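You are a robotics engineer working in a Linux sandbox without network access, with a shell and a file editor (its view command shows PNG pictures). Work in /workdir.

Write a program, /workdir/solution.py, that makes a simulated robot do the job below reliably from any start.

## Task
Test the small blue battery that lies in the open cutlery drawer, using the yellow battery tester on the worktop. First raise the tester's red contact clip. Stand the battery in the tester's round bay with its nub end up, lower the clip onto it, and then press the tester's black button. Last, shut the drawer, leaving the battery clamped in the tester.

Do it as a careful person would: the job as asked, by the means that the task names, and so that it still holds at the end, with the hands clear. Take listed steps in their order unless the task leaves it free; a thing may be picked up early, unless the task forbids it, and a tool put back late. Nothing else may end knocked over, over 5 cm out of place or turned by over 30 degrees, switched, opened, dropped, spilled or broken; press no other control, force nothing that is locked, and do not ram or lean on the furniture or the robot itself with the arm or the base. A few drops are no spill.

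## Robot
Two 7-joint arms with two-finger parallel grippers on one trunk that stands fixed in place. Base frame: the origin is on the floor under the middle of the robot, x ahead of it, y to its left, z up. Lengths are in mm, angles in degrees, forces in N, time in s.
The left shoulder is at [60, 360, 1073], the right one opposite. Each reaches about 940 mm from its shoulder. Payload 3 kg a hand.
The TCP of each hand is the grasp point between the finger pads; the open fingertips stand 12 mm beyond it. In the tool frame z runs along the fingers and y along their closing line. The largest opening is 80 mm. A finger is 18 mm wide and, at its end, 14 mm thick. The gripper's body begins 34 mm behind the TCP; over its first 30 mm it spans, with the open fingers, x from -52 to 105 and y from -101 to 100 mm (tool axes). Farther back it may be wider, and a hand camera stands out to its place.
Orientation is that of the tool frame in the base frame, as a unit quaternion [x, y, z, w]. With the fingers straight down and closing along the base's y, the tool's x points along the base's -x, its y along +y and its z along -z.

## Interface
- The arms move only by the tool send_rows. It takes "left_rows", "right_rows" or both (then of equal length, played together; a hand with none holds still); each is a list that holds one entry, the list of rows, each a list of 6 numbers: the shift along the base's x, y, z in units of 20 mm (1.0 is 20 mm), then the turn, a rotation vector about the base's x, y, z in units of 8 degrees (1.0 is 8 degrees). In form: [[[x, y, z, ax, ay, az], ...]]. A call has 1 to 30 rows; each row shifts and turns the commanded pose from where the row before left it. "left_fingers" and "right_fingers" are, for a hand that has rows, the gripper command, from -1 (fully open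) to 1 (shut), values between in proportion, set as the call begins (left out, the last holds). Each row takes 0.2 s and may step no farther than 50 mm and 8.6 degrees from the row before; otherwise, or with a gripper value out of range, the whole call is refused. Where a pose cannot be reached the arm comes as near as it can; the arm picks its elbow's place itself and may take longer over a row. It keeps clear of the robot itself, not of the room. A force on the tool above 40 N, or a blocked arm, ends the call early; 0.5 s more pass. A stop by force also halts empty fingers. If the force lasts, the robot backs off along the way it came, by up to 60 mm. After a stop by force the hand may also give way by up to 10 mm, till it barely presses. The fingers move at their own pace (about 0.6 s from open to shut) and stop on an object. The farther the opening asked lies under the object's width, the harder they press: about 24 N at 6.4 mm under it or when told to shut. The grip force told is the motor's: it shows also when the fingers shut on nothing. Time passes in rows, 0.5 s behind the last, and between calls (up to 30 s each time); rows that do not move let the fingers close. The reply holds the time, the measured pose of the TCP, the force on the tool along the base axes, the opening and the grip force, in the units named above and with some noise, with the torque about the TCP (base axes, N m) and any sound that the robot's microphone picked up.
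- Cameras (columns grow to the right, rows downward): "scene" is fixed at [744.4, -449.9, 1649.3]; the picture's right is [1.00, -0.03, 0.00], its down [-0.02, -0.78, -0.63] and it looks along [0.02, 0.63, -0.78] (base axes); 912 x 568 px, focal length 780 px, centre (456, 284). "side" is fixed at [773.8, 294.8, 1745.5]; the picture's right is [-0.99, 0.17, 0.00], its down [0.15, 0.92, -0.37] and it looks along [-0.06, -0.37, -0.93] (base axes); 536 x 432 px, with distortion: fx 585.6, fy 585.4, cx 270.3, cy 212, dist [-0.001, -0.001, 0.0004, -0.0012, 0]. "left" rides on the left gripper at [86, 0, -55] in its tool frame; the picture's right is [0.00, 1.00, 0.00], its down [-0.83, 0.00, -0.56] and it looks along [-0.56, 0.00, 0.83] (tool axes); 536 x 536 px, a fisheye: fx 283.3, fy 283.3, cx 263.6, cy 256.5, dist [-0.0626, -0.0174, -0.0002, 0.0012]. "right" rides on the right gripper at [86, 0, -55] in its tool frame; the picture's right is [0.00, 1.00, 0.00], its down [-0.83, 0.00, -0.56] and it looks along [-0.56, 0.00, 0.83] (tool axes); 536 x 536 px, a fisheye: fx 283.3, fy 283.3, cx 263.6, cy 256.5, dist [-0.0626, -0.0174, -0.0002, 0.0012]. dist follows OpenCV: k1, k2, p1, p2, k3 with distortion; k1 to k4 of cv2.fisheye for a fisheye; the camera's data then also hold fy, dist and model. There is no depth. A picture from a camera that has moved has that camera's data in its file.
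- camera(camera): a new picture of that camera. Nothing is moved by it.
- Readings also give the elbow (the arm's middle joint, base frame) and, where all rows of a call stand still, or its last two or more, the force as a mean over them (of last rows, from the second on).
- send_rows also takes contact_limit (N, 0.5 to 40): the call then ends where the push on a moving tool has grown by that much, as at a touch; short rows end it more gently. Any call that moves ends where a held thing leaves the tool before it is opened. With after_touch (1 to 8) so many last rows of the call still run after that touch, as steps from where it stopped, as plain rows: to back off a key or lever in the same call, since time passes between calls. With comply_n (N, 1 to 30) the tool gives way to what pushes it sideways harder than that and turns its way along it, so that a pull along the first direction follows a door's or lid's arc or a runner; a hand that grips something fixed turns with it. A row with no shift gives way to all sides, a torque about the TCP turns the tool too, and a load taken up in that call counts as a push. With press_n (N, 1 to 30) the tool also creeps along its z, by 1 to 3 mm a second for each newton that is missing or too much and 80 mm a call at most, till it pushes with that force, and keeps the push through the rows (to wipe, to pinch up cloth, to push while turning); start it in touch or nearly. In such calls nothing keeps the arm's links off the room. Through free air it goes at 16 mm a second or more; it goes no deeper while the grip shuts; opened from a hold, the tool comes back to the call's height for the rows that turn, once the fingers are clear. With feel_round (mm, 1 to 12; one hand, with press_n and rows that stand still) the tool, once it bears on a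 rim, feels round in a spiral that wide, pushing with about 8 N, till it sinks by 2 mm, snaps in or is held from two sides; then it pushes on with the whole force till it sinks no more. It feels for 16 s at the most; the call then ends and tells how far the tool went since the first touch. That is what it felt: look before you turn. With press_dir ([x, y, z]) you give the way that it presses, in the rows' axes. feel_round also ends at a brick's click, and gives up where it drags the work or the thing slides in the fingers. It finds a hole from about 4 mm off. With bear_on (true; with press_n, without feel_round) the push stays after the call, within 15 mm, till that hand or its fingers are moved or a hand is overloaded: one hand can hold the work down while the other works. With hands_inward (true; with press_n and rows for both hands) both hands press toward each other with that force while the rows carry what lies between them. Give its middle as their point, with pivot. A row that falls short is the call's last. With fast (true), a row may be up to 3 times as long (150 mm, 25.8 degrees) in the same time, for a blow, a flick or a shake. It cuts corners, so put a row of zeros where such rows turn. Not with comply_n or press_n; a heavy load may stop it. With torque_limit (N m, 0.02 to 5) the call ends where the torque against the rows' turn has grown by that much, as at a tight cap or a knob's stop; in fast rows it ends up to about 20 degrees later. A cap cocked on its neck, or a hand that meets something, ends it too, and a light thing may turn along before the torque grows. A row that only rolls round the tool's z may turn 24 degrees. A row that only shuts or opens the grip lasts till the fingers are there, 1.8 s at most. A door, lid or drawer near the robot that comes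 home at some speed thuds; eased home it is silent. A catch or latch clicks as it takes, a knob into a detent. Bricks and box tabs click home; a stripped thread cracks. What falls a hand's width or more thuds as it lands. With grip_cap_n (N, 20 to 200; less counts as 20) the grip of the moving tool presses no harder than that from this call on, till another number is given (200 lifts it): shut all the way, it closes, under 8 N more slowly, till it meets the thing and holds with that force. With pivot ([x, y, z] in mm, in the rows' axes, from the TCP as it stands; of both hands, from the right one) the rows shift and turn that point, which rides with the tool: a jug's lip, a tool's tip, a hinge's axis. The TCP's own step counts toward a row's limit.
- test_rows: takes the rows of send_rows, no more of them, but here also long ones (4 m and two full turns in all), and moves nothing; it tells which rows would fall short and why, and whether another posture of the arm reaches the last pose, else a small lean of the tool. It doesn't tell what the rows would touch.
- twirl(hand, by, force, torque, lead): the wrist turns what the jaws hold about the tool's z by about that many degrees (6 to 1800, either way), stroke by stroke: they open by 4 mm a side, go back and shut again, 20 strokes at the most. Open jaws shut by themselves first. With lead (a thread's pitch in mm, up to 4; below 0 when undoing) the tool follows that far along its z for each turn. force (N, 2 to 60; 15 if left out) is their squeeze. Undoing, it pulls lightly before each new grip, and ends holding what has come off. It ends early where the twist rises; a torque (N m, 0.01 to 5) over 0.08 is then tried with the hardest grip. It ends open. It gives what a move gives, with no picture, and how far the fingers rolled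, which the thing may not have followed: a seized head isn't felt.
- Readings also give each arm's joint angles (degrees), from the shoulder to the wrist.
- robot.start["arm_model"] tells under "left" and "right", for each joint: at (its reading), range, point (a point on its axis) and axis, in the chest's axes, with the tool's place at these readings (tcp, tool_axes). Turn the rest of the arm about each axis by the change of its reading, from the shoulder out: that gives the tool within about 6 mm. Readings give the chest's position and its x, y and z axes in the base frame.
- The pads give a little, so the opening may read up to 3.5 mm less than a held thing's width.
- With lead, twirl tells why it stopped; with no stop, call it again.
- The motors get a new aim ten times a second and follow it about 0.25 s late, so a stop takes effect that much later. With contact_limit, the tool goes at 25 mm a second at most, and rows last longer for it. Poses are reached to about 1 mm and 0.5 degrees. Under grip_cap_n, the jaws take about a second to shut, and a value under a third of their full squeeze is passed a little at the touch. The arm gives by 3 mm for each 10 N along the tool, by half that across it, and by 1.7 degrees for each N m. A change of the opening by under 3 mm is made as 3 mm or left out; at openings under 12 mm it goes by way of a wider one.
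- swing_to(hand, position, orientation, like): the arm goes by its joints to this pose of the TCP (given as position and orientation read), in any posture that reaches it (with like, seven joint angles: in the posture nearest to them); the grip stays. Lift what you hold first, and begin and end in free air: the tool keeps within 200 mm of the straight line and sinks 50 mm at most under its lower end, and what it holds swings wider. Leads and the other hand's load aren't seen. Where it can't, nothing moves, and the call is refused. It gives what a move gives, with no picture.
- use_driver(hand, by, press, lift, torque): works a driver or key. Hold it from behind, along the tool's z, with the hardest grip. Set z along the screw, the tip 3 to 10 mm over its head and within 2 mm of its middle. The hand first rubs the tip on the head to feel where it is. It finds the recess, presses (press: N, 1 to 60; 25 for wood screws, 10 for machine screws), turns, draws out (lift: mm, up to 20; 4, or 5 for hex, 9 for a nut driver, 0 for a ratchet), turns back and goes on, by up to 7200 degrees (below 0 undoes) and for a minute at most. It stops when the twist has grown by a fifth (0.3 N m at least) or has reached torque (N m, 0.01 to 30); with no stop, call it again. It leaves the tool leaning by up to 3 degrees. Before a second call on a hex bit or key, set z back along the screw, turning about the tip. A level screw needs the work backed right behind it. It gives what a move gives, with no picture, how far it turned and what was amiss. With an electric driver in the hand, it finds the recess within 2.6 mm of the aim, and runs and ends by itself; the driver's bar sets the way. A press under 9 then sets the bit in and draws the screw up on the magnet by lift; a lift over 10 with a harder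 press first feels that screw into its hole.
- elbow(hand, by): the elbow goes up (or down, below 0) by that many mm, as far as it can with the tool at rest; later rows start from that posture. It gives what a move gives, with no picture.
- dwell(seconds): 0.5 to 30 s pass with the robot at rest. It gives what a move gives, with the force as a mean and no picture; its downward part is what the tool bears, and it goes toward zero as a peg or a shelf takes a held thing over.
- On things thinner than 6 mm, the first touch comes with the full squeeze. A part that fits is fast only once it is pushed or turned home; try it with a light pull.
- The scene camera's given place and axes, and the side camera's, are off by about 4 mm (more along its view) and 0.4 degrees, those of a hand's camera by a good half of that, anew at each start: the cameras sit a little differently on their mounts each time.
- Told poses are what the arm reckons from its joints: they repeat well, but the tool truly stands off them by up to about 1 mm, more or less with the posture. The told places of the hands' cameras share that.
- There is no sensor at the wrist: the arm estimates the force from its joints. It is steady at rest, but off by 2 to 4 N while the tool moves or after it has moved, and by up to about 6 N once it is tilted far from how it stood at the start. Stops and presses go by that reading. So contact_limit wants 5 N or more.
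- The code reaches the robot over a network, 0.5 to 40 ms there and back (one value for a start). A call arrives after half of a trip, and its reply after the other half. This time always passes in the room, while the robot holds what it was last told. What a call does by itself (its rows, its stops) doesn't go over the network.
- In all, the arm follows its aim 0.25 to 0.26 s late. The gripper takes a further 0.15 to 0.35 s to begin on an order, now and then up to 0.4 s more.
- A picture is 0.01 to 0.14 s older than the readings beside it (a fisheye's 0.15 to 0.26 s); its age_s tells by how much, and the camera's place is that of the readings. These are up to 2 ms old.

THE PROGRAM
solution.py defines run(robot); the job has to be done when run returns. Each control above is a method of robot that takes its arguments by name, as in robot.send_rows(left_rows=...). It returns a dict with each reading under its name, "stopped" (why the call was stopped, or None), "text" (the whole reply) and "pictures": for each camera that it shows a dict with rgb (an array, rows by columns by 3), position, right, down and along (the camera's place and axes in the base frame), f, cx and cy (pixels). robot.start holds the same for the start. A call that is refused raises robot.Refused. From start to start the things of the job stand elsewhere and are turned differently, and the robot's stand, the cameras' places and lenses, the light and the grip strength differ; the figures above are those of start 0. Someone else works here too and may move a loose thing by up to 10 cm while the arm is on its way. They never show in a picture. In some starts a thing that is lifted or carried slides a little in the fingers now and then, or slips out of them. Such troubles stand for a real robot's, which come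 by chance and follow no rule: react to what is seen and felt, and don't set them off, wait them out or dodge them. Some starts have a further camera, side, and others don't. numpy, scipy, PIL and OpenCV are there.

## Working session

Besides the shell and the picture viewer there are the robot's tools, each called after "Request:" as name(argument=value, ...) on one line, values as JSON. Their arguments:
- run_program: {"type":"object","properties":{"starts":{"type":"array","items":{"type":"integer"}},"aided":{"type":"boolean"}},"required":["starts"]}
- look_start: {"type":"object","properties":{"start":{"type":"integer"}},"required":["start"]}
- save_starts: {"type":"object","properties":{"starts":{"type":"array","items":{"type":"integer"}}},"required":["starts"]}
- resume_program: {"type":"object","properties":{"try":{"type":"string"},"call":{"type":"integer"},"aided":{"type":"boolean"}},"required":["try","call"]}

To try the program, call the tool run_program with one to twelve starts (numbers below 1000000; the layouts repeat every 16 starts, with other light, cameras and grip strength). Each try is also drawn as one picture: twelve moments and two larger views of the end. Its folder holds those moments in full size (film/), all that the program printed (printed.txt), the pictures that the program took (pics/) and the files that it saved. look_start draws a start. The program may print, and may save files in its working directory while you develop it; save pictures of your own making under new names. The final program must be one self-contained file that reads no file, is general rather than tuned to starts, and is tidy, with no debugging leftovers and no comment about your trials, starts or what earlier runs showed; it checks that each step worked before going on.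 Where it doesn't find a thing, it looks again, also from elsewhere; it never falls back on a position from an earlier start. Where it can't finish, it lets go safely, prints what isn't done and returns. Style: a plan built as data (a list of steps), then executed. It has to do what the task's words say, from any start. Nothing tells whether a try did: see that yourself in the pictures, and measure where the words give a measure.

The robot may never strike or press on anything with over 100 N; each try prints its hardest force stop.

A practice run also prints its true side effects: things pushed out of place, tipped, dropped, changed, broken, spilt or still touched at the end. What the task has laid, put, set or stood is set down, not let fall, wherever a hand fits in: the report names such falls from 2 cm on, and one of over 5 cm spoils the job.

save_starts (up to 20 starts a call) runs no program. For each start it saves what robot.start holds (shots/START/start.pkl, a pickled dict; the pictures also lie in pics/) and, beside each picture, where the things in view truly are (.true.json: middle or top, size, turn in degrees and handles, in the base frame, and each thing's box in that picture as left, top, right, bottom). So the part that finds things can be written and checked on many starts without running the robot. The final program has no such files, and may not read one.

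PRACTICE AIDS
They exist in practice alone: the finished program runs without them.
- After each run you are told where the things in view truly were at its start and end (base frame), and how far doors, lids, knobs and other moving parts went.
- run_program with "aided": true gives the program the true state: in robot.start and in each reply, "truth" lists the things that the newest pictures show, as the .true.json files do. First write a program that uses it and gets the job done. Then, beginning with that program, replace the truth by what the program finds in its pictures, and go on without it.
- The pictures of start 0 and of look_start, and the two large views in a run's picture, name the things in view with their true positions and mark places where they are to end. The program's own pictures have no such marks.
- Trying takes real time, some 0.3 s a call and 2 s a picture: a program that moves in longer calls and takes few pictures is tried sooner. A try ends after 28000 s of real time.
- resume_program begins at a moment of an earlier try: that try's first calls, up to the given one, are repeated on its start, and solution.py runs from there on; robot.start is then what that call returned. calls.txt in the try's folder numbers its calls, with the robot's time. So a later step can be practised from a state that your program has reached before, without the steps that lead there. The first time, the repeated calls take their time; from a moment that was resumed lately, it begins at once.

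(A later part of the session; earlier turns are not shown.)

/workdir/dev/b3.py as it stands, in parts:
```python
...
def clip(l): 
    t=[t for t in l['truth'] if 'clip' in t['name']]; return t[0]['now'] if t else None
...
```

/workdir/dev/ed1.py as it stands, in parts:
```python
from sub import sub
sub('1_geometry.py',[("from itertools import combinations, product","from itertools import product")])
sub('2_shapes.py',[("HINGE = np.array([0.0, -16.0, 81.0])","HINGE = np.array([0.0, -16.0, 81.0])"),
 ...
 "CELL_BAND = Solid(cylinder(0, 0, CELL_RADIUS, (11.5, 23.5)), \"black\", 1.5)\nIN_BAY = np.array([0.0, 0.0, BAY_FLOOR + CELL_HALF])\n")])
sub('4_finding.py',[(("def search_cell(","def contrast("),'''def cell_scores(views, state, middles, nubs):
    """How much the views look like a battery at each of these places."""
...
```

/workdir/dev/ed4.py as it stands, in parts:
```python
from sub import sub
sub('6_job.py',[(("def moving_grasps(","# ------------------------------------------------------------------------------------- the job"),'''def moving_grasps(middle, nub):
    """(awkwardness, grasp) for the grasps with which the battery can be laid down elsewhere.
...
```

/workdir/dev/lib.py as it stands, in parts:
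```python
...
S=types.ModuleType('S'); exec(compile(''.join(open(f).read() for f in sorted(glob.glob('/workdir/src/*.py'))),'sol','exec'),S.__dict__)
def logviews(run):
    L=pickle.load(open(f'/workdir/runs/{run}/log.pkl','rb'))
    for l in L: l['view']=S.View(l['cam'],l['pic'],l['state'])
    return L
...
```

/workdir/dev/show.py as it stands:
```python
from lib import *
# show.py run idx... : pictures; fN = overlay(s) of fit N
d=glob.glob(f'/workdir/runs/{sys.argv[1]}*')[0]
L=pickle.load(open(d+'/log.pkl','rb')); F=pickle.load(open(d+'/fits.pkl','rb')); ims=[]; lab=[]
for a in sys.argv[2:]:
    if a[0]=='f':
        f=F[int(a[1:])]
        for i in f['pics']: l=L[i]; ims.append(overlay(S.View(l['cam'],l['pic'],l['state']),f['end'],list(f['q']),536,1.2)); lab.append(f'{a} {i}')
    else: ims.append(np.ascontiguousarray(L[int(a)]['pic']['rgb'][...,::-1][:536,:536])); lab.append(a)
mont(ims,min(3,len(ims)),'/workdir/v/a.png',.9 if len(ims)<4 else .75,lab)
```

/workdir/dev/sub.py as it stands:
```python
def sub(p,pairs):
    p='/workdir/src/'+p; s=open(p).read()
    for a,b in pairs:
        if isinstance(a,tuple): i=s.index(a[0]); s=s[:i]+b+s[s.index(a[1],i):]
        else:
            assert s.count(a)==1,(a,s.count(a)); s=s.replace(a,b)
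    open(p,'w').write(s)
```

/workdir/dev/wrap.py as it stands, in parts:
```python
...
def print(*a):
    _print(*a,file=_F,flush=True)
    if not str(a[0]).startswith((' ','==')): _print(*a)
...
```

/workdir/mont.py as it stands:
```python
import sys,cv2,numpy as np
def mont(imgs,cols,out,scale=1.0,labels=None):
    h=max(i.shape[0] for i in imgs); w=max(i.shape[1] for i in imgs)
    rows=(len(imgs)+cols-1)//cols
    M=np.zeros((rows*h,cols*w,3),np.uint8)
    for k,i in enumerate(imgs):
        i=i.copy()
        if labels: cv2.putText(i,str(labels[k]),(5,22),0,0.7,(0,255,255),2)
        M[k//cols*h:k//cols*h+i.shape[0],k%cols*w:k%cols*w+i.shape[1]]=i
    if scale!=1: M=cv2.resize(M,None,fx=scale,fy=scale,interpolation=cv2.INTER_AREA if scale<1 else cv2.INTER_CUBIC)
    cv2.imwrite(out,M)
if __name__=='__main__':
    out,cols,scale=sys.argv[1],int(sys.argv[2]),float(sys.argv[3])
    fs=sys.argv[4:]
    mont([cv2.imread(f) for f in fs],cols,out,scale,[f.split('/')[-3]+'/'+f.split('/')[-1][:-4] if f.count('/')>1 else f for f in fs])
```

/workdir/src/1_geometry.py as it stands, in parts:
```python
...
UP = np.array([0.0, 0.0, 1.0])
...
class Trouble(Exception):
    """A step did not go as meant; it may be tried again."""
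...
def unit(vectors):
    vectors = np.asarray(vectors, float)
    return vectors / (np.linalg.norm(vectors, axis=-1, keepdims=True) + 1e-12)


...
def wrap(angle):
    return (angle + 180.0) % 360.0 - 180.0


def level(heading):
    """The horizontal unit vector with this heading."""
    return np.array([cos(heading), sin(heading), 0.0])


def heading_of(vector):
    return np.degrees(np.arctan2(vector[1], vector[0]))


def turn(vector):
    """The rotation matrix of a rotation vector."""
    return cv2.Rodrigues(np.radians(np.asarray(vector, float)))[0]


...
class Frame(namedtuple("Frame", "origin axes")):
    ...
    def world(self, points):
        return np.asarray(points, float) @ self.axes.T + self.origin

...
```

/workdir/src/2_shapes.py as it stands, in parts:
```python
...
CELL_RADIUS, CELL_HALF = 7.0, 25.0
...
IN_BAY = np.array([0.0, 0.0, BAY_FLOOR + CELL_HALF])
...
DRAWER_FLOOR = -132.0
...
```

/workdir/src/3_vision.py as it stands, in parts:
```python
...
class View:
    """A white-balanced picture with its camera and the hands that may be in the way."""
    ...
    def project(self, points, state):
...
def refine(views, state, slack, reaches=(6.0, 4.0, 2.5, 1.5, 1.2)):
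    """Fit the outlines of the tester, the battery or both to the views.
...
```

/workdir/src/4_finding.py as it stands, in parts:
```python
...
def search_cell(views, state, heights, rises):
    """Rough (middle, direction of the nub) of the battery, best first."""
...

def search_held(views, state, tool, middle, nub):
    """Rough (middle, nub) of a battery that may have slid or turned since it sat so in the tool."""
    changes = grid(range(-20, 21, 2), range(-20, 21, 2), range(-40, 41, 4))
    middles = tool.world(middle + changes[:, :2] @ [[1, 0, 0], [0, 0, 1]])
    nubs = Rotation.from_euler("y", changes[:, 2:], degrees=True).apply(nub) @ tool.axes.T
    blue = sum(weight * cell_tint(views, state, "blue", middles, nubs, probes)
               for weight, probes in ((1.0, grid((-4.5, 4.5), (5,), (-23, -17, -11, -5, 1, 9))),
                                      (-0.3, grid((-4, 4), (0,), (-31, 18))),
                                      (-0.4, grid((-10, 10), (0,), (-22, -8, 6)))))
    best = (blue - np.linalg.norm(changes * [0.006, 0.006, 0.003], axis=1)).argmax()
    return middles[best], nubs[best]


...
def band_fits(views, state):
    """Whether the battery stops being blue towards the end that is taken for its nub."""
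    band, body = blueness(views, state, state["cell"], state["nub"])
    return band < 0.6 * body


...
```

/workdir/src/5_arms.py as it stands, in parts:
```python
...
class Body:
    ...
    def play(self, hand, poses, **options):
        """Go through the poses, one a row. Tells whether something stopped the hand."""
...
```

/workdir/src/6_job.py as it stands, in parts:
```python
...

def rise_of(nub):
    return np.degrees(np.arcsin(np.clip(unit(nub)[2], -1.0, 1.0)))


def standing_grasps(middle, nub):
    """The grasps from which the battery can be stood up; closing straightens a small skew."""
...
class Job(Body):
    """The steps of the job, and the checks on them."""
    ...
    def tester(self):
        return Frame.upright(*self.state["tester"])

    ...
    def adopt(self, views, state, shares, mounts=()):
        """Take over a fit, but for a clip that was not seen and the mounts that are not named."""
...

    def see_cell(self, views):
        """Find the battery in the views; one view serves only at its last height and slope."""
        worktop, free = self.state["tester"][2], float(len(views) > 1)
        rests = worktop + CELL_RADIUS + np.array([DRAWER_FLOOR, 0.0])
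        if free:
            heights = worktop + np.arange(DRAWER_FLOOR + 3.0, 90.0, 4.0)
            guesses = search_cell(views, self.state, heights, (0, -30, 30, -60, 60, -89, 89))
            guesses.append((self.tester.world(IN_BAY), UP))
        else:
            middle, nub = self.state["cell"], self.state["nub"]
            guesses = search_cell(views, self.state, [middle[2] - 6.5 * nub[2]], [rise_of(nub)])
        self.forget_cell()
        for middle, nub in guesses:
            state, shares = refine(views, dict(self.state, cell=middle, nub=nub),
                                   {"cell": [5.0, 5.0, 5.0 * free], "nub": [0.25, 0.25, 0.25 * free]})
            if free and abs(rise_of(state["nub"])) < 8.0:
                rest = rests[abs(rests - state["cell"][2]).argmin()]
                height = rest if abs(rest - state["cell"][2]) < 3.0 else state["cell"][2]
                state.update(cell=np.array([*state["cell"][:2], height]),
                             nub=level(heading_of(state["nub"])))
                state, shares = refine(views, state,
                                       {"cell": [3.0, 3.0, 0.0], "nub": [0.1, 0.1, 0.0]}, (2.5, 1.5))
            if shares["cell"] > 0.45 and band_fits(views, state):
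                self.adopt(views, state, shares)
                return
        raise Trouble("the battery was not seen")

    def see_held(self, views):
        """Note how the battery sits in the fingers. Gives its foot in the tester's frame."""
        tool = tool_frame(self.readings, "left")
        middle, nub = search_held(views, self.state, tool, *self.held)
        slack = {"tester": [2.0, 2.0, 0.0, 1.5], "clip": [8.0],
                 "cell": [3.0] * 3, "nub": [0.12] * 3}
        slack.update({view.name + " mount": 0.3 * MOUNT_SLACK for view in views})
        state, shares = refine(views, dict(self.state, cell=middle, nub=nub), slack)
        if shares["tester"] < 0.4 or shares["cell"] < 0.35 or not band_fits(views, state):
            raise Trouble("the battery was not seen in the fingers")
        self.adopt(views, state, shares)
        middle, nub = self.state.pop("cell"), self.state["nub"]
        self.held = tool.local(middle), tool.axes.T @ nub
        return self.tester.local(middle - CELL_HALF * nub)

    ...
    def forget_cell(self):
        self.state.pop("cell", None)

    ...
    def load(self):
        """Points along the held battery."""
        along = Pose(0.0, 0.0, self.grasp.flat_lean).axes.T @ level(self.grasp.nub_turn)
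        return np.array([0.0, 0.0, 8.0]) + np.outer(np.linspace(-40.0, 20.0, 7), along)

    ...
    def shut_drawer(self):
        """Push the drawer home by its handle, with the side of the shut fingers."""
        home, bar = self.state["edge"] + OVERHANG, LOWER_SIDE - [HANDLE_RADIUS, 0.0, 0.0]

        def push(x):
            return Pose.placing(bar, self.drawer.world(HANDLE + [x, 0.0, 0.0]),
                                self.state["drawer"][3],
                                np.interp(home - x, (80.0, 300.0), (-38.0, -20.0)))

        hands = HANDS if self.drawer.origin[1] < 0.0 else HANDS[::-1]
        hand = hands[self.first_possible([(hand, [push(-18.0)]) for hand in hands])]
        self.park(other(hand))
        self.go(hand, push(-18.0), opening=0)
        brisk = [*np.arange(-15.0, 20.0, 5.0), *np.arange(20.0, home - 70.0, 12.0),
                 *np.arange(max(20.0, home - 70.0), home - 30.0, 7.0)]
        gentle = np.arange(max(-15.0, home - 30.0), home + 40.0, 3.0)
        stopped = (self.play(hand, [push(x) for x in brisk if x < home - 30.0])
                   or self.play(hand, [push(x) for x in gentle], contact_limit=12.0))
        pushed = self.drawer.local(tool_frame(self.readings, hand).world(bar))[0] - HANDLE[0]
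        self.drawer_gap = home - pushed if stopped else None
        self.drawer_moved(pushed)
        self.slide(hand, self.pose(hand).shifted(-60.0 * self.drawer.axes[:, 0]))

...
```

Request:
run_program(starts=[24,29], aided=true)

```text
start 24: the program ran to its end; ended at 326 s after 204 calls; force stops 0; side effects: none; picture: runs/016_start24/film.png
truly, at the start (base frame, mm): battery tester contact clip middle [703.0, 0.0, 993.0], turned to -0.0 degrees (shut 0.0, open 110.0); alkaline cell middle [514.0, 3.0, 785.0], turned 173.0 degrees; battery tester bay top [705.0, -3.0, 940.0], turned -150.0 degrees; battery tester button middle [685.0, 31.0, 939.0], slid to -0.0 (shut 0.0, open 2.0); galley top drawer middle [578.0, 59.0, 792.0], slid to 300.0 (shut 0.0, open 377.0); battery tester middle [730.0, 29.0, 948.0], turned -150.0 degrees; battery tester needle middle [756.0, 37.0, 940.0], turned to 0.0 degrees (shut 0.0, open 96.0); fork middle [522.0, 232.0, 780.0], turned -92.0 degrees; fork middle [525.0, 192.0, 780.0], turned -91.0 degrees; fork middle [517.0, 151.0, 780.0], turned -91.0 degrees; microwave timer dial middle [801.0, 467.0, 1002.0], turned to 0.0 degrees (shut 0.0, open 300.0); dessert spoon middle [533.0, -111.0, 783.0], turned -89.0 degrees
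truly, at the end (base frame, mm): battery tester contact clip middle [703.0, 0.0, 993.0], turned to -0.0 degrees (shut 0.0, open 110.0); alkaline cell middle [830.0, 81.0, 785.0], turned 85.0 degrees; battery tester bay top [705.0, -3.0, 940.0], turned -150.0 degrees; battery tester button middle [685.0, 31.0, 939.0], slid to -0.0 (shut 0.0, open 2.0); galley top drawer middle [878.0, 59.0, 792.0], slid to -0.0 (shut 0.0, open 377.0); microwave timer dial middle [801.0, 467.0, 1002.0], turned to 0.0 degrees (shut 0.0, open 300.0); battery tester needle middle [756.0, 37.0, 940.0], turned to 0.0 degrees (shut 0.0, open 96.0); battery tester middle [730.0, 29.0, 948.0], turned -150.0 degrees
truly, parts that move: battery tester contact clip turns from 0 (shut) to 110 (open) degrees: -0 at the start, -0 to -0 on the way, -0 at the end; battery tester button slides from 0 (shut) to 2 (open) mm: -0 at the start, -0 to -0 on the way, -0 at the end; galley top drawer slides from 0 (shut) to 377 (open) mm: 300 at the start, -0 to 377.2 on the way, -0 at the end; battery tester needle turns from 0 (shut) to 96 (open) degrees: 0 at the start, 0 to 0 on the way, 0 at the end; microwave timer dial turns from 0 (shut) to 300 (open) degrees: 0 at the start, 0 to 0 on the way, 0 at the end; microwave power dial turns from 0 (shut) to 180 (open) degrees: 180 at the start, 180 to 180 on the way, 180 at the end; galley second drawer slides from 0 (shut) to 377 (open) mm: 0 at the start, 0 to 0 on the way, 0 at the end; galley third drawer slides from 0 (shut) to 377 (open) mm: 0 at the start, 0 to 0 on the way, 0 at the end
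KIND 14 48 0 0 width 13.0 laid off [-0.5 -1.2  0. ] -1
KIND 14 -48 6 -32 trouble there is no room to take the battery
KIND 50 24 0 0 width 48.4 laid off [-0.2 -0.1  0. ] 0
KIND 50 -24 0 -32 trouble there is no room to take the battery
KIND 50 0 6 30 width 49.4 laid off [ 5.8 -0.6  0. ] 0
KIND 14 0 18 -32 trouble the battery was not seen
KIND 14 36 -6 30 width 13.0 laid off [ 0.5 11.1  0. ] 0
KIND 50 12 -6 -24 trouble there is no room to take the battery
KIND 14 -48 0 45 trouble there is no room to take the battery
KIND 14 12 -18 0 trouble the battery was not seen
Done.

start 29: the program ran to its end; ended at 336 s after 208 calls; force stops 1, the hardest at 40 N; side effects: none; picture: runs/016_start29/film.png
truly, at the start (base frame, mm): battery tester contact clip middle [803.0, -32.0, 993.0], turned to -0.0 degrees (shut 0.0, open 110.0); alkaline cell middle [606.0, -33.0, 785.0], turned -40.0 degrees; battery tester bay top [805.0, -35.0, 940.0], turned -150.0 degrees; battery tester button middle [785.0, -1.0, 939.0], slid to -0.0 (shut 0.0, open 2.0); galley top drawer middle [678.0, 9.0, 792.0], slid to 300.0 (shut 0.0, open 377.0); microwave power dial middle [901.0, 417.0, 1094.0], turned to 180.0 degrees (shut 0.0, open 180.0); battery tester middle [830.0, -3.0, 948.0], turned -150.0 degrees; battery tester needle middle [856.0, 5.0, 940.0], turned to 0.0 degrees (shut 0.0, open 96.0); fork middle [622.0, 182.0, 780.0], turned -92.0 degrees; fork middle [625.0, 142.0, 780.0], turned -91.0 degrees; dessert spoon middle [633.0, -161.0, 783.0], turned -89.0 degrees; microwave timer dial middle [901.0, 417.0, 1002.0], turned to 0.0 degrees (shut 0.0, open 300.0); fork middle [617.0, 101.0, 780.0], turned -91.0 degrees; dessert spoon middle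 [617.0, -108.0, 783.0], turned -89.0 degrees
truly, at the end (base frame, mm): battery tester contact clip middle [803.0, -32.0, 993.0], turned to -0.0 degrees (shut 0.0, open 110.0); alkaline cell middle [938.0, -6.0, 785.0], turned 86.0 degrees; battery tester bay top [805.0, -35.0, 940.0], turned -150.0 degrees; battery tester button middle [785.0, -1.0, 939.0], slid to -0.0 (shut 0.0, open 2.0); galley top drawer middle [978.0, 9.0, 792.0], slid to -0.0 (shut 0.0, open 377.0); microwave power dial middle [901.0, 417.0, 1094.0], turned to 180.0 degrees (shut 0.0, open 180.0); microwave timer dial middle [901.0, 417.0, 1002.0], turned to 0.0 degrees (shut 0.0, open 300.0); mini oven door middle [289.0, -662.0, 1071.0], turned to -0.0 degrees (shut 0.0, open 88.0)
truly, parts that move: battery tester contact clip turns from 0 (shut) to 110 (open) degrees: -0 at the start, -0 to -0 on the way, -0 at the end; battery tester button slides from 0 (shut) to 2 (open) mm: -0 at the start, -0 to -0 on the way, -0 at the end; galley top drawer slides from 0 (shut) to 377 (open) mm: 300 at the start, -0 to 377.2 on the way, -0 at the end; microwave power dial turns from 0 (shut) to 180 (open) degrees: 180 at the start, 180 to 180 on the way, 180 at the end; battery tester needle turns from 0 (shut) to 96 (open) degrees: 0 at the start, 0 to 0 on the way, 0 at the end; microwave timer dial turns from 0 (shut) to 300 (open) degrees: 0 at the start, 0 to 0 on the way, 0 at the end; mini oven door turns from 0 (shut) to 88 (open) degrees: -0 at the start, -0 to -0 on the way, -0 at the end; galley second drawer slides from 0 (shut) to 377 (open) mm: 0 at the start, 0 to 0 on the way, 0 at the end
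KIND 14 48 0 0 width 13.2 laid off [ 1.  -1.2  0. ] 1
KIND 14 -48 6 -32 trouble there is no room to take the battery
KIND 50 24 0 0 width 48.3 laid off [0.5 0.1 0. ] 0
KIND 50 -24 0 -32 trouble there is no room to take the battery
KIND 50 0 6 30 width 49.5 laid off [ 7.2 -0.9  0. ] 1
KIND 14 0 18 -32 trouble the battery was not seen
KIND 14 36 -6 30 width 13.2 laid off [1.1 6.5 0. ] 1
KIND 50 12 -6 -24 trouble there is no room to take the battery
KIND 14 -48 0 45 trouble there is no room to take the battery
KIND 14 12 -18 0 width 13.2 laid off [ 1.9 16.8  0. ] 1
Done.
```

```bash
cd /workdir; grep -B6 -A1 "not seen" runs/016_start24/trace.txt | cut -c1-200;  grep -B7 -A3 "STOP" runs/016_start29/trace.txt | grep -v pic | grep -B6 -A3 -v "contact_limit\|^--\| c[0-9]* t.*\] *$\|fit\|KIND\|cpu\|==" | cut -c1-260 | head -30
```

```text
   c116 t179.0 l n6 {'left_fingers': 0.35} p[405.6 -14.8 989.8] h0 l-3 F[0.0, 0.2, -0.1] w26.0 J[ 57  -1  -9 134  -4  46  50]  
   c117 t179.7 l n1  p[406.  -14.9 990.1] h0 l0 F[0.5, -0.3, -0.7] w26.0 J[ 57   0 -10 132   0  48  47]  
   c118 t182.7 l n12  p[530.4  63.5 988.8] h84 l-0 F[1.1, 0.9, 0.4] w26.0 J[ 49   7 -17 123   3  51 114]  
   c119 t184.2 l n5  p[532.1  62.8 832. ] h83 l-32 F[0.8, 0.6, -1.9] w26.0 J[ 85  45 -49 112   7  55 119]  
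  pic 28 left
  fit 26 [28]  cell [531.1  56.  784.1] nub -96 rise 0 [err [ -1.9 -14.   -0.9]] {'cell': 0.9, 'band': 0.48}
KIND 14 0 18 -32 trouble the battery was not seen
   c122 t187.0 l n5  p[531.1  62.3 989.6] h83 l0 F[0.1, -0.8, 0.3] w26.0 J[ 93  15 -63 122  17  52 104]  
--
  pic 41 left
  fit 38 [41]  cell [526.2  67.5 787.3] nub -96 rise -7 [err [ -0.8 -14.5   2.3]] {'cell': 0.62, 'band': 0.44}
   c177 t267.6 l n26  p[528.1  85.4 839.9] h-84 l-0 F[1.3, -1.1, 0.5] w30.4 J[ 54  23 -23 128  17  31 -66]  
  pic 42 left
  fit 39 [42]  cell [527.   82.3 787.3] nub 85 rise -7 [err [-0.   0.3  2.3]] {'cell': 0.37, 'band': 0.79}
  fit 40 [42]  cell [527.5  88.5 787.3] nub -95 rise -7 [err [0.5 6.5 2.3]] {'cell': 0.35, 'band': 0.61}
KIND 14 12 -18 0 trouble the battery was not seen
  cpu 10.6
```

```bash
cd /workdir; grep -n "STOP" runs/016_start29/trace.txt | grep -v contact_limit | cut -c1-260;  n=$(grep -n "STOP" runs/016_start29/trace.txt | grep -v contact_limit | head -1 | cut -d: -f1); sed -n "$((n-5)),$((n+3))p" runs/016_start29/trace.txt | cut -c1-200; grep -n "fit 3[67] " runs/016_start24/trace.txt; cd dev; python3 show.py 016_start24 28 f26 42 f39 39 40
```

```text
183:  fit 36 [38, 39]  cell [523.9  80.6 787.3] nub 78 rise -8 [err [-3.1 -1.4  2.3]] {'cell': 0.89, 'band': 1.0}
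187:  fit 37 [40]  cell [527.1  80.  787.3] nub 85 rise -7 [err [ 0.1 -2.   2.3]] {'cell': 0.73, 'band': 0.83}sed: invalid option -- '5'
Usage: sed [OPTION]... {script-only-if-no-other-script} [input-file]...

  -n, --quiet, --silent
                 suppress automatic printing of pattern space
      --debug
                 annotate program execution
  -e script, --expression=script
                 add the script to the commands to be executed
  -f script-file, --file=script-file
                 add the contents of script-file to the commands to be executed
  --follow-symlinks
                 follow symlinks when processing in place
  -i[SUFFIX], --in-place[=SUFFIX]
                 edit files in place (makes backup if SUFFIX supplied)
  -l N, --line-length=N
                 specify the desired line-wrap length for the 'l' command
  --posix
                 disable all GNU extensions.
  -E, -r, --regexp-extended
                 use extended regular expressions in the script
                 (for portability use POSIX -E).
  -s, --separate
                 consider files as separate rather than as a single,
                 continuous long stream.
      --sandbox
                 operate in sandbox mode (disable e/r/w commands).
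  -u, --unbuffered
                 load minimal amounts of data from the input files and flush
                 the output buffers more often
  -z, --null-data
                 separate lines by NUL characters
      --help     display this help and exit
      --version  output version information and exit

If no -e, --expression, -f, or --file option is given, then the first
non-option argument is taken as the sed script to interpret.  All
remaining arguments are names of input files; if no input files are
specified, then the standard input is read.

GNU sed home page: <https://www.gnu.org/software/sed/>.
General help using GNU software: <https://www.gnu.org/gethelp/>.
```

View /workdir/v/a.png

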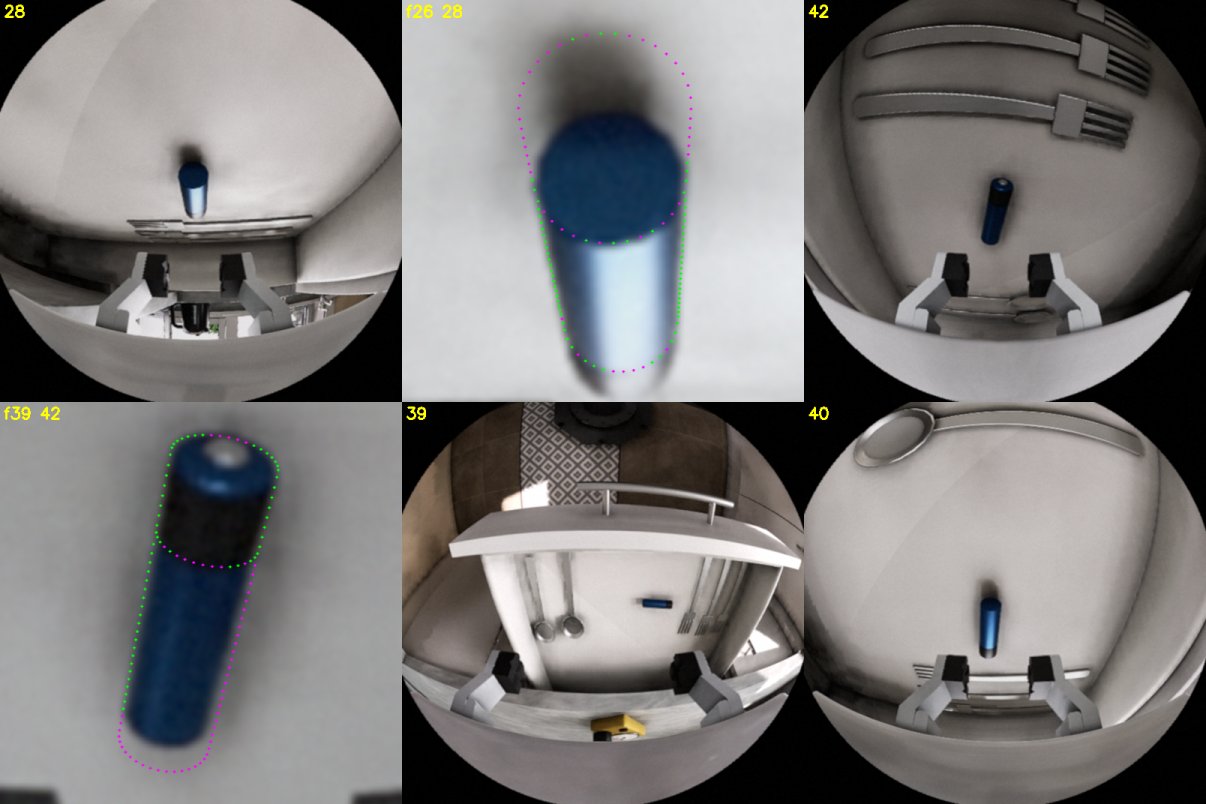

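```bash
cd /workdir; ls runs/016_start29; grep "STOP" runs/016_start29/trace.txt | cut -c1-330 | sed 's/  */ /g' | cut -c1-270; grep -i "force\|40" runs/016_start29/calls.txt | head -5 | cut -c1-200; tail -25 runs/016_start29/trace.txt | cut -c1-170
```

```text
calls.txt
fail.pkl
film
film.png
fits.pkl
log.pkl
pics
printed.txt
solution.py
trace.txt
 c28 t41.8 l n13 {'contact_limit': 6.0} p[606.3 -32.9 791. ] h-171 l0 F[-0.8, 0.1, -0.8] w53.1 J[ 27 44 10 97 -11 40 -129] STOP stopped in row 11 (left hand): the force on the tool changed by as much as was asked; the 
 c35 t55.9 l n20 {'contact_limit': 6.0} p[628.6 -21.1 790.9] h-95 l-0 F[-0.5, 0.0, -0.4] w13.2 J[ 35 46 -2 94 2 40 -62] STOP stopped in row 19 (left hand): the force on the tool changed by as much as was asked; the 
 c62 t94.2 l n14 {'contact_limit': 6.0} p[628.2 -22.7 791.1] h-161 l-0 F[0.0, -1.3, -0.5] w66.0 J[ 24 46 11 93 -12 42 -120] STOP stopped in row 11 (left hand): the force on the tool changed by as much as was asked; the 
 c67 t103.2 l n20 {'contact_limit': 6.0} p[627.9 -22. 791.9] h-161 l0 F[0.7, 0.1, -0.2] w48.3 J[ 24 46 12 94 -13 41 -120] STOP stopped in row 18 (left hand): the force on the tool changed by as much as was asked; the 
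 c94 t143.6 l n12 {'contact_limit': 6.0} p[621.1 -20.8 793.9] h-185 l30 F[0.6, -0.3, -1.2] w66.0 J[ 34 42 -3 106 -67 12 -90] STOP stopped in row 10 (left hand): the force on the tool changed by as much as was asked; the 
 c99 t152.7 l n20 {'contact_limit': 6.0} p[627.8 -21.9 795.1] h-185 l30 F[0.4, 0.2, 0.0] w49.5 J[ 33 42 -2 105 -66 12 -90] STOP stopped in row 17 (left hand): the force on the tool changed by as much as was asked; the 
 c132 t204.5 l n13 {'contact_limit': 6.0} p[633.6 -27.7 794.2] h122 l30 F[-0.6, -0.6, -0.5] w42.0 J[ 59 47 -25 102 86 24 89] STOP stopped in row 10 (left hand): the force on the tool changed by as much as was asked; the 
 c137 t214.4 l n20 {'contact_limit': 6.0} p[628.2 -21. 795.3] h85 l30 F[-1.0, -0.7, -1.6] w13.2 J[ 51 47 -25 98 72 46 65] STOP stopped in row 17 (left hand): the force on the tool changed by as much as was asked; the 
 c170 t259.0 l n14 {'contact_limit': 6.0} p[627.8 -31.6 791.3] h98 l0 F[-0.5, 0.3, -0.4] w30.3 J[ 66 55 -38 90 42 50 110] STOP stopped in row 10 (left hand): the force on the tool changed by as much as was asked; the 
 c175 t268.3 l n20 {'contact_limit': 6.0} p[627.5 -22.1 791.7] h85 l-0 F[-1.8, 1.0, -0.5] w13.2 J[ 64 53 -36 92 39 48 98] STOP stopped in row 19 (left hand): the force on the tool changed by as much as was asked; the 
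 c189 t294.4 l n9 {'contact_limit': 13.0} p[442.7 8.5 848.6] h0 l0 F[1.5, 1.0, -1.9] w0.0 J[ 75 20 -30 133 20 31 29] STOP stopped in row 4 (left hand): the force on the tool changed by as much as was asked; the c 
 c206 t330.1 r n24 {'contact_limit': 12.0} p[736.8 8.2 798.2] h0 l-38 F[-1.3, 2.2, -1.7] w3.6 J[ 24 53 4 85 -74 19 92] STOP stopped in row 14 (right hand): the force on the tool passed its limit at 40 N (the readin ['heard: click', 'stops so far: 1, the hardest at 40 N'
40 66.3 s dwell
140 221.3 s send_rows
   c190 t295.4 l n2  p[457.7   7.9 848.1] h0 l0 F[0.7, 0.3, -2.6] w0.0 J[ 73  22 -30 130  21  32  27]  
   c191 t297.3 l n7  p[457.1   9.1 917.3] h-0 l-1 F[-0.4, -0.2, -1.3] w0.0 J[ 76  12 -35 131  10  39  34]  
   c192 t298.5 l n3  p[470.4  78.  990.3] h-0 l-3 F[-1.3, 1.0, -0.8] w0.0 J[ 74  -4 -39 136  -6  46  39]  
   c193 t300.8 l n6 {'left_fingers': -1.0} p[470.5  78.5 990.3] h-0 l-3 F[-1.0, 0.4, -0.8] w80.1 J[ 74  -4 -39 136  -6  46  39]  
  pic 43 left
   c196 t303.5 l n5  p[471.  -62.2 991. ] h0 l-3 F[0.4, -0.1, -1.6] w80.1 J[ 80  13 -36 117   7  50  41]  
  pic 44 left
  fit 41 [43, 44]  cell [550.8  -5.1 786.1] nub 89 rise 5 [err [-1.2 -0.1  1.1]] {'cell': 0.97, 'band': 0.99}
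  fit 42 [43, 44]  cell [551.3  -5.  785.3] nub 86 rise 0 [err [-0.7 -0.   0.3]] {'cell': 0.94, 'band': 0.99}
  cpu 0.5
== 9 shut the drawer (call 198)
   c199 t308.6 l n12  p[ 559.4  299.8 1180.8] h0 l-0 F[0.5, 1.5, -0.3] w80.1 J[ 66 -19 -52 114 -15  78  19]  
   c200 t312.1 r n6 {'right_fingers': 1.0} p[ 560.1 -340.3 1179.9] h0 l0 F[-1.7, 2.3, 0.5] w0.0 J[  2 -11   0 115   0  76   2]  
   c201 t315.0 r n12  p[523.6   9.6 990.1] h0 l-0 F[0.5, -1.1, 0.2] w0.0 J[ 20  13  20 114  -6  53  42]  
   c202 t316.9 r n7  p[316.7   7.1 869. ] h-0 l-20 F[0.3, 1.2, -1.2] w0.0 J[ 34   5  20 150 -55  22 105]  
   c203 t318.3 r n3  p[340.5   8.  803.1] h0 l-20 F[-1.7, -0.5, 1.4] w0.0 J[ 35  19  14 142 -73  20 118]  
   c204 t324.8 r n30  p[645.2   8.9 799.6] h0 l-37 F[-4.6, 1.9, -1.6] w0.0 J[ 30  42   0 103 -85  18 110]  
   c205 t326.7 r n7  p[698.3   9.  799.1] h-0 l-38 F[-6.7, 2.2, -1.2] w0.0 J[ 27  48   2  93 -78  19 100]  
   c206 t330.1 r n24 {'contact_limit': 12.0} p[736.8   8.2 798.2] h0 l-38 F[-1.3, 2.2, -1.7] w3.6 J[ 24  53   4  85 -74  19  92] STOP stopped in row 14 (right hand): the 
   c207 t332.1 r n7  p[676.7   8.8 797.9] h0 l-38 F[-0.3, 1.3, 1.2] w0.0 J[ 30  46  -1  97 -82  17 106]  ['stops so far: 1, the hardest at 40 N']
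  cpu 1.2
== 10 take the hands away (call 207)
   c208 t336.0 r n16  p[ 559.5 -339.8 1181. ] h0 l0 F[-0.6, 2.0, -0.9] w0.0 J[-15 -12  16 115   4  76  -1]  ['stops so far: 1, the hardest at 40 N']
  cpu 0.2
Done.
```

```bash
cd /workdir; grep -c "heard: click" runs/01[3-6]*/trace.txt | tr '\n' ' '; grep -h "heard" runs/014*/trace.txt | sed 's/.*\(heard[^]]*\).*/\1/' | sort | uniq -c; cd dev; cat > ed5.py <<'EOF'
from sub import sub
sub('6_job.py',[(("    def see_cell(","    def see_held("),'''    def see_cell(self, views):
        """Find the battery in the views; one view serves only at its last height and slope."""
        worktop, free = self.state["tester"][2], len(views) > 1
        if free:
            heights = worktop + np.arange(DRAWER_FLOOR + 3.0, 90.0, 4.0)
            guesses = search_cell(views, self.state, heights, (0, -30, 30, -60, 60, -89, 89))
            guesses.append((self.tester.world(IN_BAY), UP))
        else:
            middle, nub = self.state["cell"], self.state["nub"]
            guesses = [(middle, nub)]
            guesses += search_cell(views, self.state, [middle[2] - 6.5 * nub[2]], [rise_of(nub)])
        self.forget_cell()
        fits = [fit_cell(views, dict(self.state, cell=middle, nub=nub), free)
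                for middle, nub in guesses]
        fits = [fit for fit in fits if fit[1]["cell"] > 0.45 and band_fits(views, fit[0])]
        if not fits:
            raise Trouble("the battery was not seen")
        self.adopt(views, *max(fits, key=lambda fit: fit[1]["cell"] + 0.5 * fit[1]["band"]))

'''),
("""        brisk = [*np.arange(-15.0, 20.0, 5.0), *np.arange(20.0, home - 70.0, 12.0),
                 *np.arange(max(20.0, home - 70.0), home - 30.0, 7.0)]
        gentle = np.arange(max(-15.0, home - 30.0), home + 40.0, 3.0)
        stopped = (self.play(hand, [push(x) for x in brisk if x < home - 30.0])
                   or self.play(hand, [push(x) for x in gentle], contact_limit=12.0))
""","""        marks = [-15.0]
        while marks[-1] < home + 40.0:
            stride = np.interp(home - marks[-1], (8.0, 30.0, 90.0), (1.2, 4.0, 12.0))
            marks.append(marks[-1] + min(stride, 5.0 if marks[-1] < 15.0 else stride))
        stopped = (self.play(hand, [push(x) for x in marks if x < home - 30.0])
                   or self.play(hand, [push(x) for x in marks if x >= home - 30.0],
                                contact_limit=12.0))
""")])
sub('4_finding.py',[("def search_held(",'''def fit_cell(views, state, free):
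    """Refine a rough place of the battery; free lets its height and slope change too."""
    state, shares = refine(views, state, {"cell": [5.0, 5.0, 5.0 * free],
                                          "nub": [0.25, 0.25, 0.25 * free]})
    rise, (x, y, z) = abs(rise_of(state["nub"])), state["cell"]
    if not free or rise > 18.0:
        return state, shares
    rests = state["tester"][2] + CELL_RADIUS + np.array([DRAWER_FLOOR, 0.0])
    z = next((rest for rest in rests if abs(rest - z) < 4.0), z)
    flat = refine(views, dict(state, cell=np.array([x, y, z]), nub=level(heading_of(state["nub"]))),
                  {"cell": [3.0, 3.0, 0.0], "nub": [0.1, 0.1, 0.0]}, (4.0, 2.5, 1.5))
    return flat if rise < 8.0 or flat[1]["cell"] > shares["cell"] - 0.15 else (state, shares)


def search_held(''')])
sub('6_job.py',[('''def rise_of(nub):
    return np.degrees(np.arcsin(np.clip(unit(nub)[2], -1.0, 1.0)))


''','')])
sub('1_geometry.py',[("def turn(vector):",'''def rise_of(vector):
    return np.degrees(np.arcsin(np.clip(unit(vector)[2], -1.0, 1.0)))


def turn(vector):''')])
EOF
python3 ed5.py; cat > h4.py <<'EOF'
from lib import *
import multiprocessing as mp
def one(d):
    out=[]; L=pickle.load(open(d+'/log.pkl','rb')); F=pickle.load(open(d+'/fits.pkl','rb')); start=pickle.load(open(d+'/fail.pkl','rb'))[1]; seen=set()
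    class Rb: pass
    Rb.start=dict(start,pictures={l['cam']:0 for l in L}); J=S.Job(Rb)
    for f in F:
        if 'tester' in f['slack'] or tuple(f['pics']) in seen: continue
        seen.add(tuple(f['pics'])); l=L[f['pics'][-1]]; J.state=dict(l['est'])
        T={t['name']:t for i in f['pics'] for t in L[i]['truth']}
        if 'alkaline cell' not in T: continue
        V=[S.View(L[i]['cam'],L[i]['pic'],L[i]['state']) for i in f['pics']]; c=T['alkaline cell']
        try:
            J.see_cell(V); e=J.state['cell']-c['centre']; a=S.wrap(S.heading_of(J.state['nub'])-c['yaw']); r=S.rise_of(J.state['nub'])
            out.append((np.linalg.norm(e[:2])<3 and abs(e[2])<3.5 and abs(a)<6 and r==0,d[14:],f['pics'],e.round(1),round(a),round(r)))
        except S.Trouble: out.append((False,d[14:],f['pics'],'not seen'))
    return out
if __name__=='__main__':
    R=sum(mp.Pool(2).map(one,sorted(glob.glob('/workdir/runs/01[1-9]_*')+glob.glob('/workdir/runs/02*'))),[]); print(len(R))
    for r in R:
        if not r[0]: print(*r[1:])
EOF
python3 h4.py
```

```text
runs/013_start17/trace.txt:1 runs/013_start18/trace.txt:2 runs/013_start20/trace.txt:2 runs/013_start21/trace.txt:2 runs/013_start22/trace.txt:2 runs/013_start23/trace.txt:2 runs/014_start24/trace.txt:1 runs/014_start25/trace.txt:2 runs/014_start27/trace.txt:2 runs/014_start29/trace.txt:2 runs/015_start10/trace.txt:0 runs/015_start12/trace.txt:0 runs/015_start24/trace.txt:0 runs/016_start24/trace.txt:1 runs/016_start29/trace.txt:1       7 heard: click'
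175
011_start0 [11] not seen
011_start0 [12, 13] not seen
011_start0 [16, 17] not seen
011_start0 [20, 21] not seen
011_start0 [28, 29] not seen
011_start10 [13, 14] [-1.5 -2.7 -0.1] 1 0
011_start10 [17, 18] [-1.3 -2.8 -0.1] 1 0
012_start10 [9, 10] [-1.6 -2.7 -1.2] 1 0
012_start10 [11, 12] [-2.1 -2.4 -1.2] 1 0
012_start15 [9, 10] [ 0.8  0.5 -0.5] 180 0
012_start15 [11] [ 0.6  0.9 -0.5] 180 0
014_start25 [9, 10] [ 3.9 -0.1  1.5] 4 -29
014_start25 [11] [-0.4 -0.7  1.5] 2 -26
014_start25 [12] [ 0.  -0.6  1.5] 1 -22
015_start10 [9, 10] [-1.5 -2.7 -0.4] 1 0
015_start10 [17, 18] not seen
015_start10 [19, 20] not seen
015_start10 [21, 22] not seen
015_start10 [24, 25] not seen
015_start10 [26, 27] not seen
015_start10 [28, 29] not seen
015_start10 [31, 32] not seen
015_start10 [33, 34] not seen
015_start10 [35, 36] not seen
016_start24 [40] [ 0.1 -2.   2.3] 0 -7
016_start24 [41] [ 0.2 -2.2  2.3] 1 -6
016_start24 [42] [ -1.  -11.1   2.3] -180 -7
```

```bash
cd /workdir; grep "fit [0-9]* \[\(9, 10\|11\|12\)\]" runs/014_start25/trace.txt runs/012_start15/trace.txt | cut -c6-170; cd dev; python3 - <<'EOF'
from lib import *
ims=[]
for run,ids in (('012_start15',(9,10,11)),('014_start25',(9,10,11))):
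    L=logviews(run)
    for i in ids:
        l=L[i]; c=[t for t in l['truth'] if t['name']=='alkaline cell'][0]; p=l['view'].project(np.array([c['centre']],float),l['est'])[0]
        k=4; M=np.array([[k,0,200-k*p[0]],[0,k,200-k*p[1]]]); ims.append(cv2.warpAffine(np.ascontiguousarray(l['pic']['rgb'][...,::-1]),M,(400,400),flags=cv2.INTER_CUBIC))
mont(ims,3,'/workdir/v/a.png',.9,list('abcdef'))
EOF
```

```text
014_start25/trace.txt:  fit 7 [9, 10]  cell [503.9   8.9 786.5] nub 10 rise -29 [err [ 3.9 -0.1  1.5]] {'cell': 0.58, 'band': 0.56}
014_start25/trace.txt:  fit 8 [11]  cell [499.6   8.3 786.5] nub 8 rise -26 [err [-0.4 -0.7  1.5]] {'cell': 0.72, 'band': 0.52}
014_start25/trace.txt:  fit 9 [12]  cell [500.    8.4 786.5] nub 7 rise -22 [err [ 0.  -0.6  1.5]] {'cell': 0.57, 'band': 0.58}
012_start15/trace.txt:  fit 7 [9, 10]  cell [630.6  78.6 784.6] nub 179 rise 3 [err [-1.4  0.6 -0.4]] {'cell': 0.85, 'band': 0.82}
012_start15/trace.txt:  fit 8 [9, 10]  cell [630.9  78.6 784.5] nub 179 rise 0 [err [-1.1  0.6 -0.5]] {'cell': 0.86, 'band': 0.83}
012_start15/trace.txt:  fit 9 [9, 10]  cell [631.2  78.5 785.7] nub -1 rise -2 [err [-0.8  0.5  0.7]] {'cell': 0.88, 'band': 1.0}
012_start15/trace.txt:  fit 10 [9, 10]  cell [632.8  78.5 784.5] nub -1 rise 0 [err [ 0.8  0.5 -0.5]] {'cell': 0.88, 'band': 1.0}
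012_start15/trace.txt:  fit 11 [11]  cell [615.3  79.3 784.5] nub -2 rise 0 [err [-16.7   1.3  -0.5]] {'cell': 0.33, 'band': 0.36}
012_start15/trace.txt:  fit 12 [11]  cell [631.2  78.9 784.5] nub 178 rise 0 [err [-0.8  0.9 -0.5]] {'cell': 0.56, 'band': 0.56}
012_start15/trace.txt:  fit 13 [12]  cell [632.4  78.9 784.5] nub -1 rise 0 [err [ 0.4  0.9 -0.5]] {'cell': 0.62, 'band': 1.0}
012_start15/trace.txt:  fit 14 [12]  cell [631.7  78.9 784.5] nub 179 rise 0 [err [-0.3  0.9 -0.5]] {'cell': 0.57, 'band': 0.6}
```

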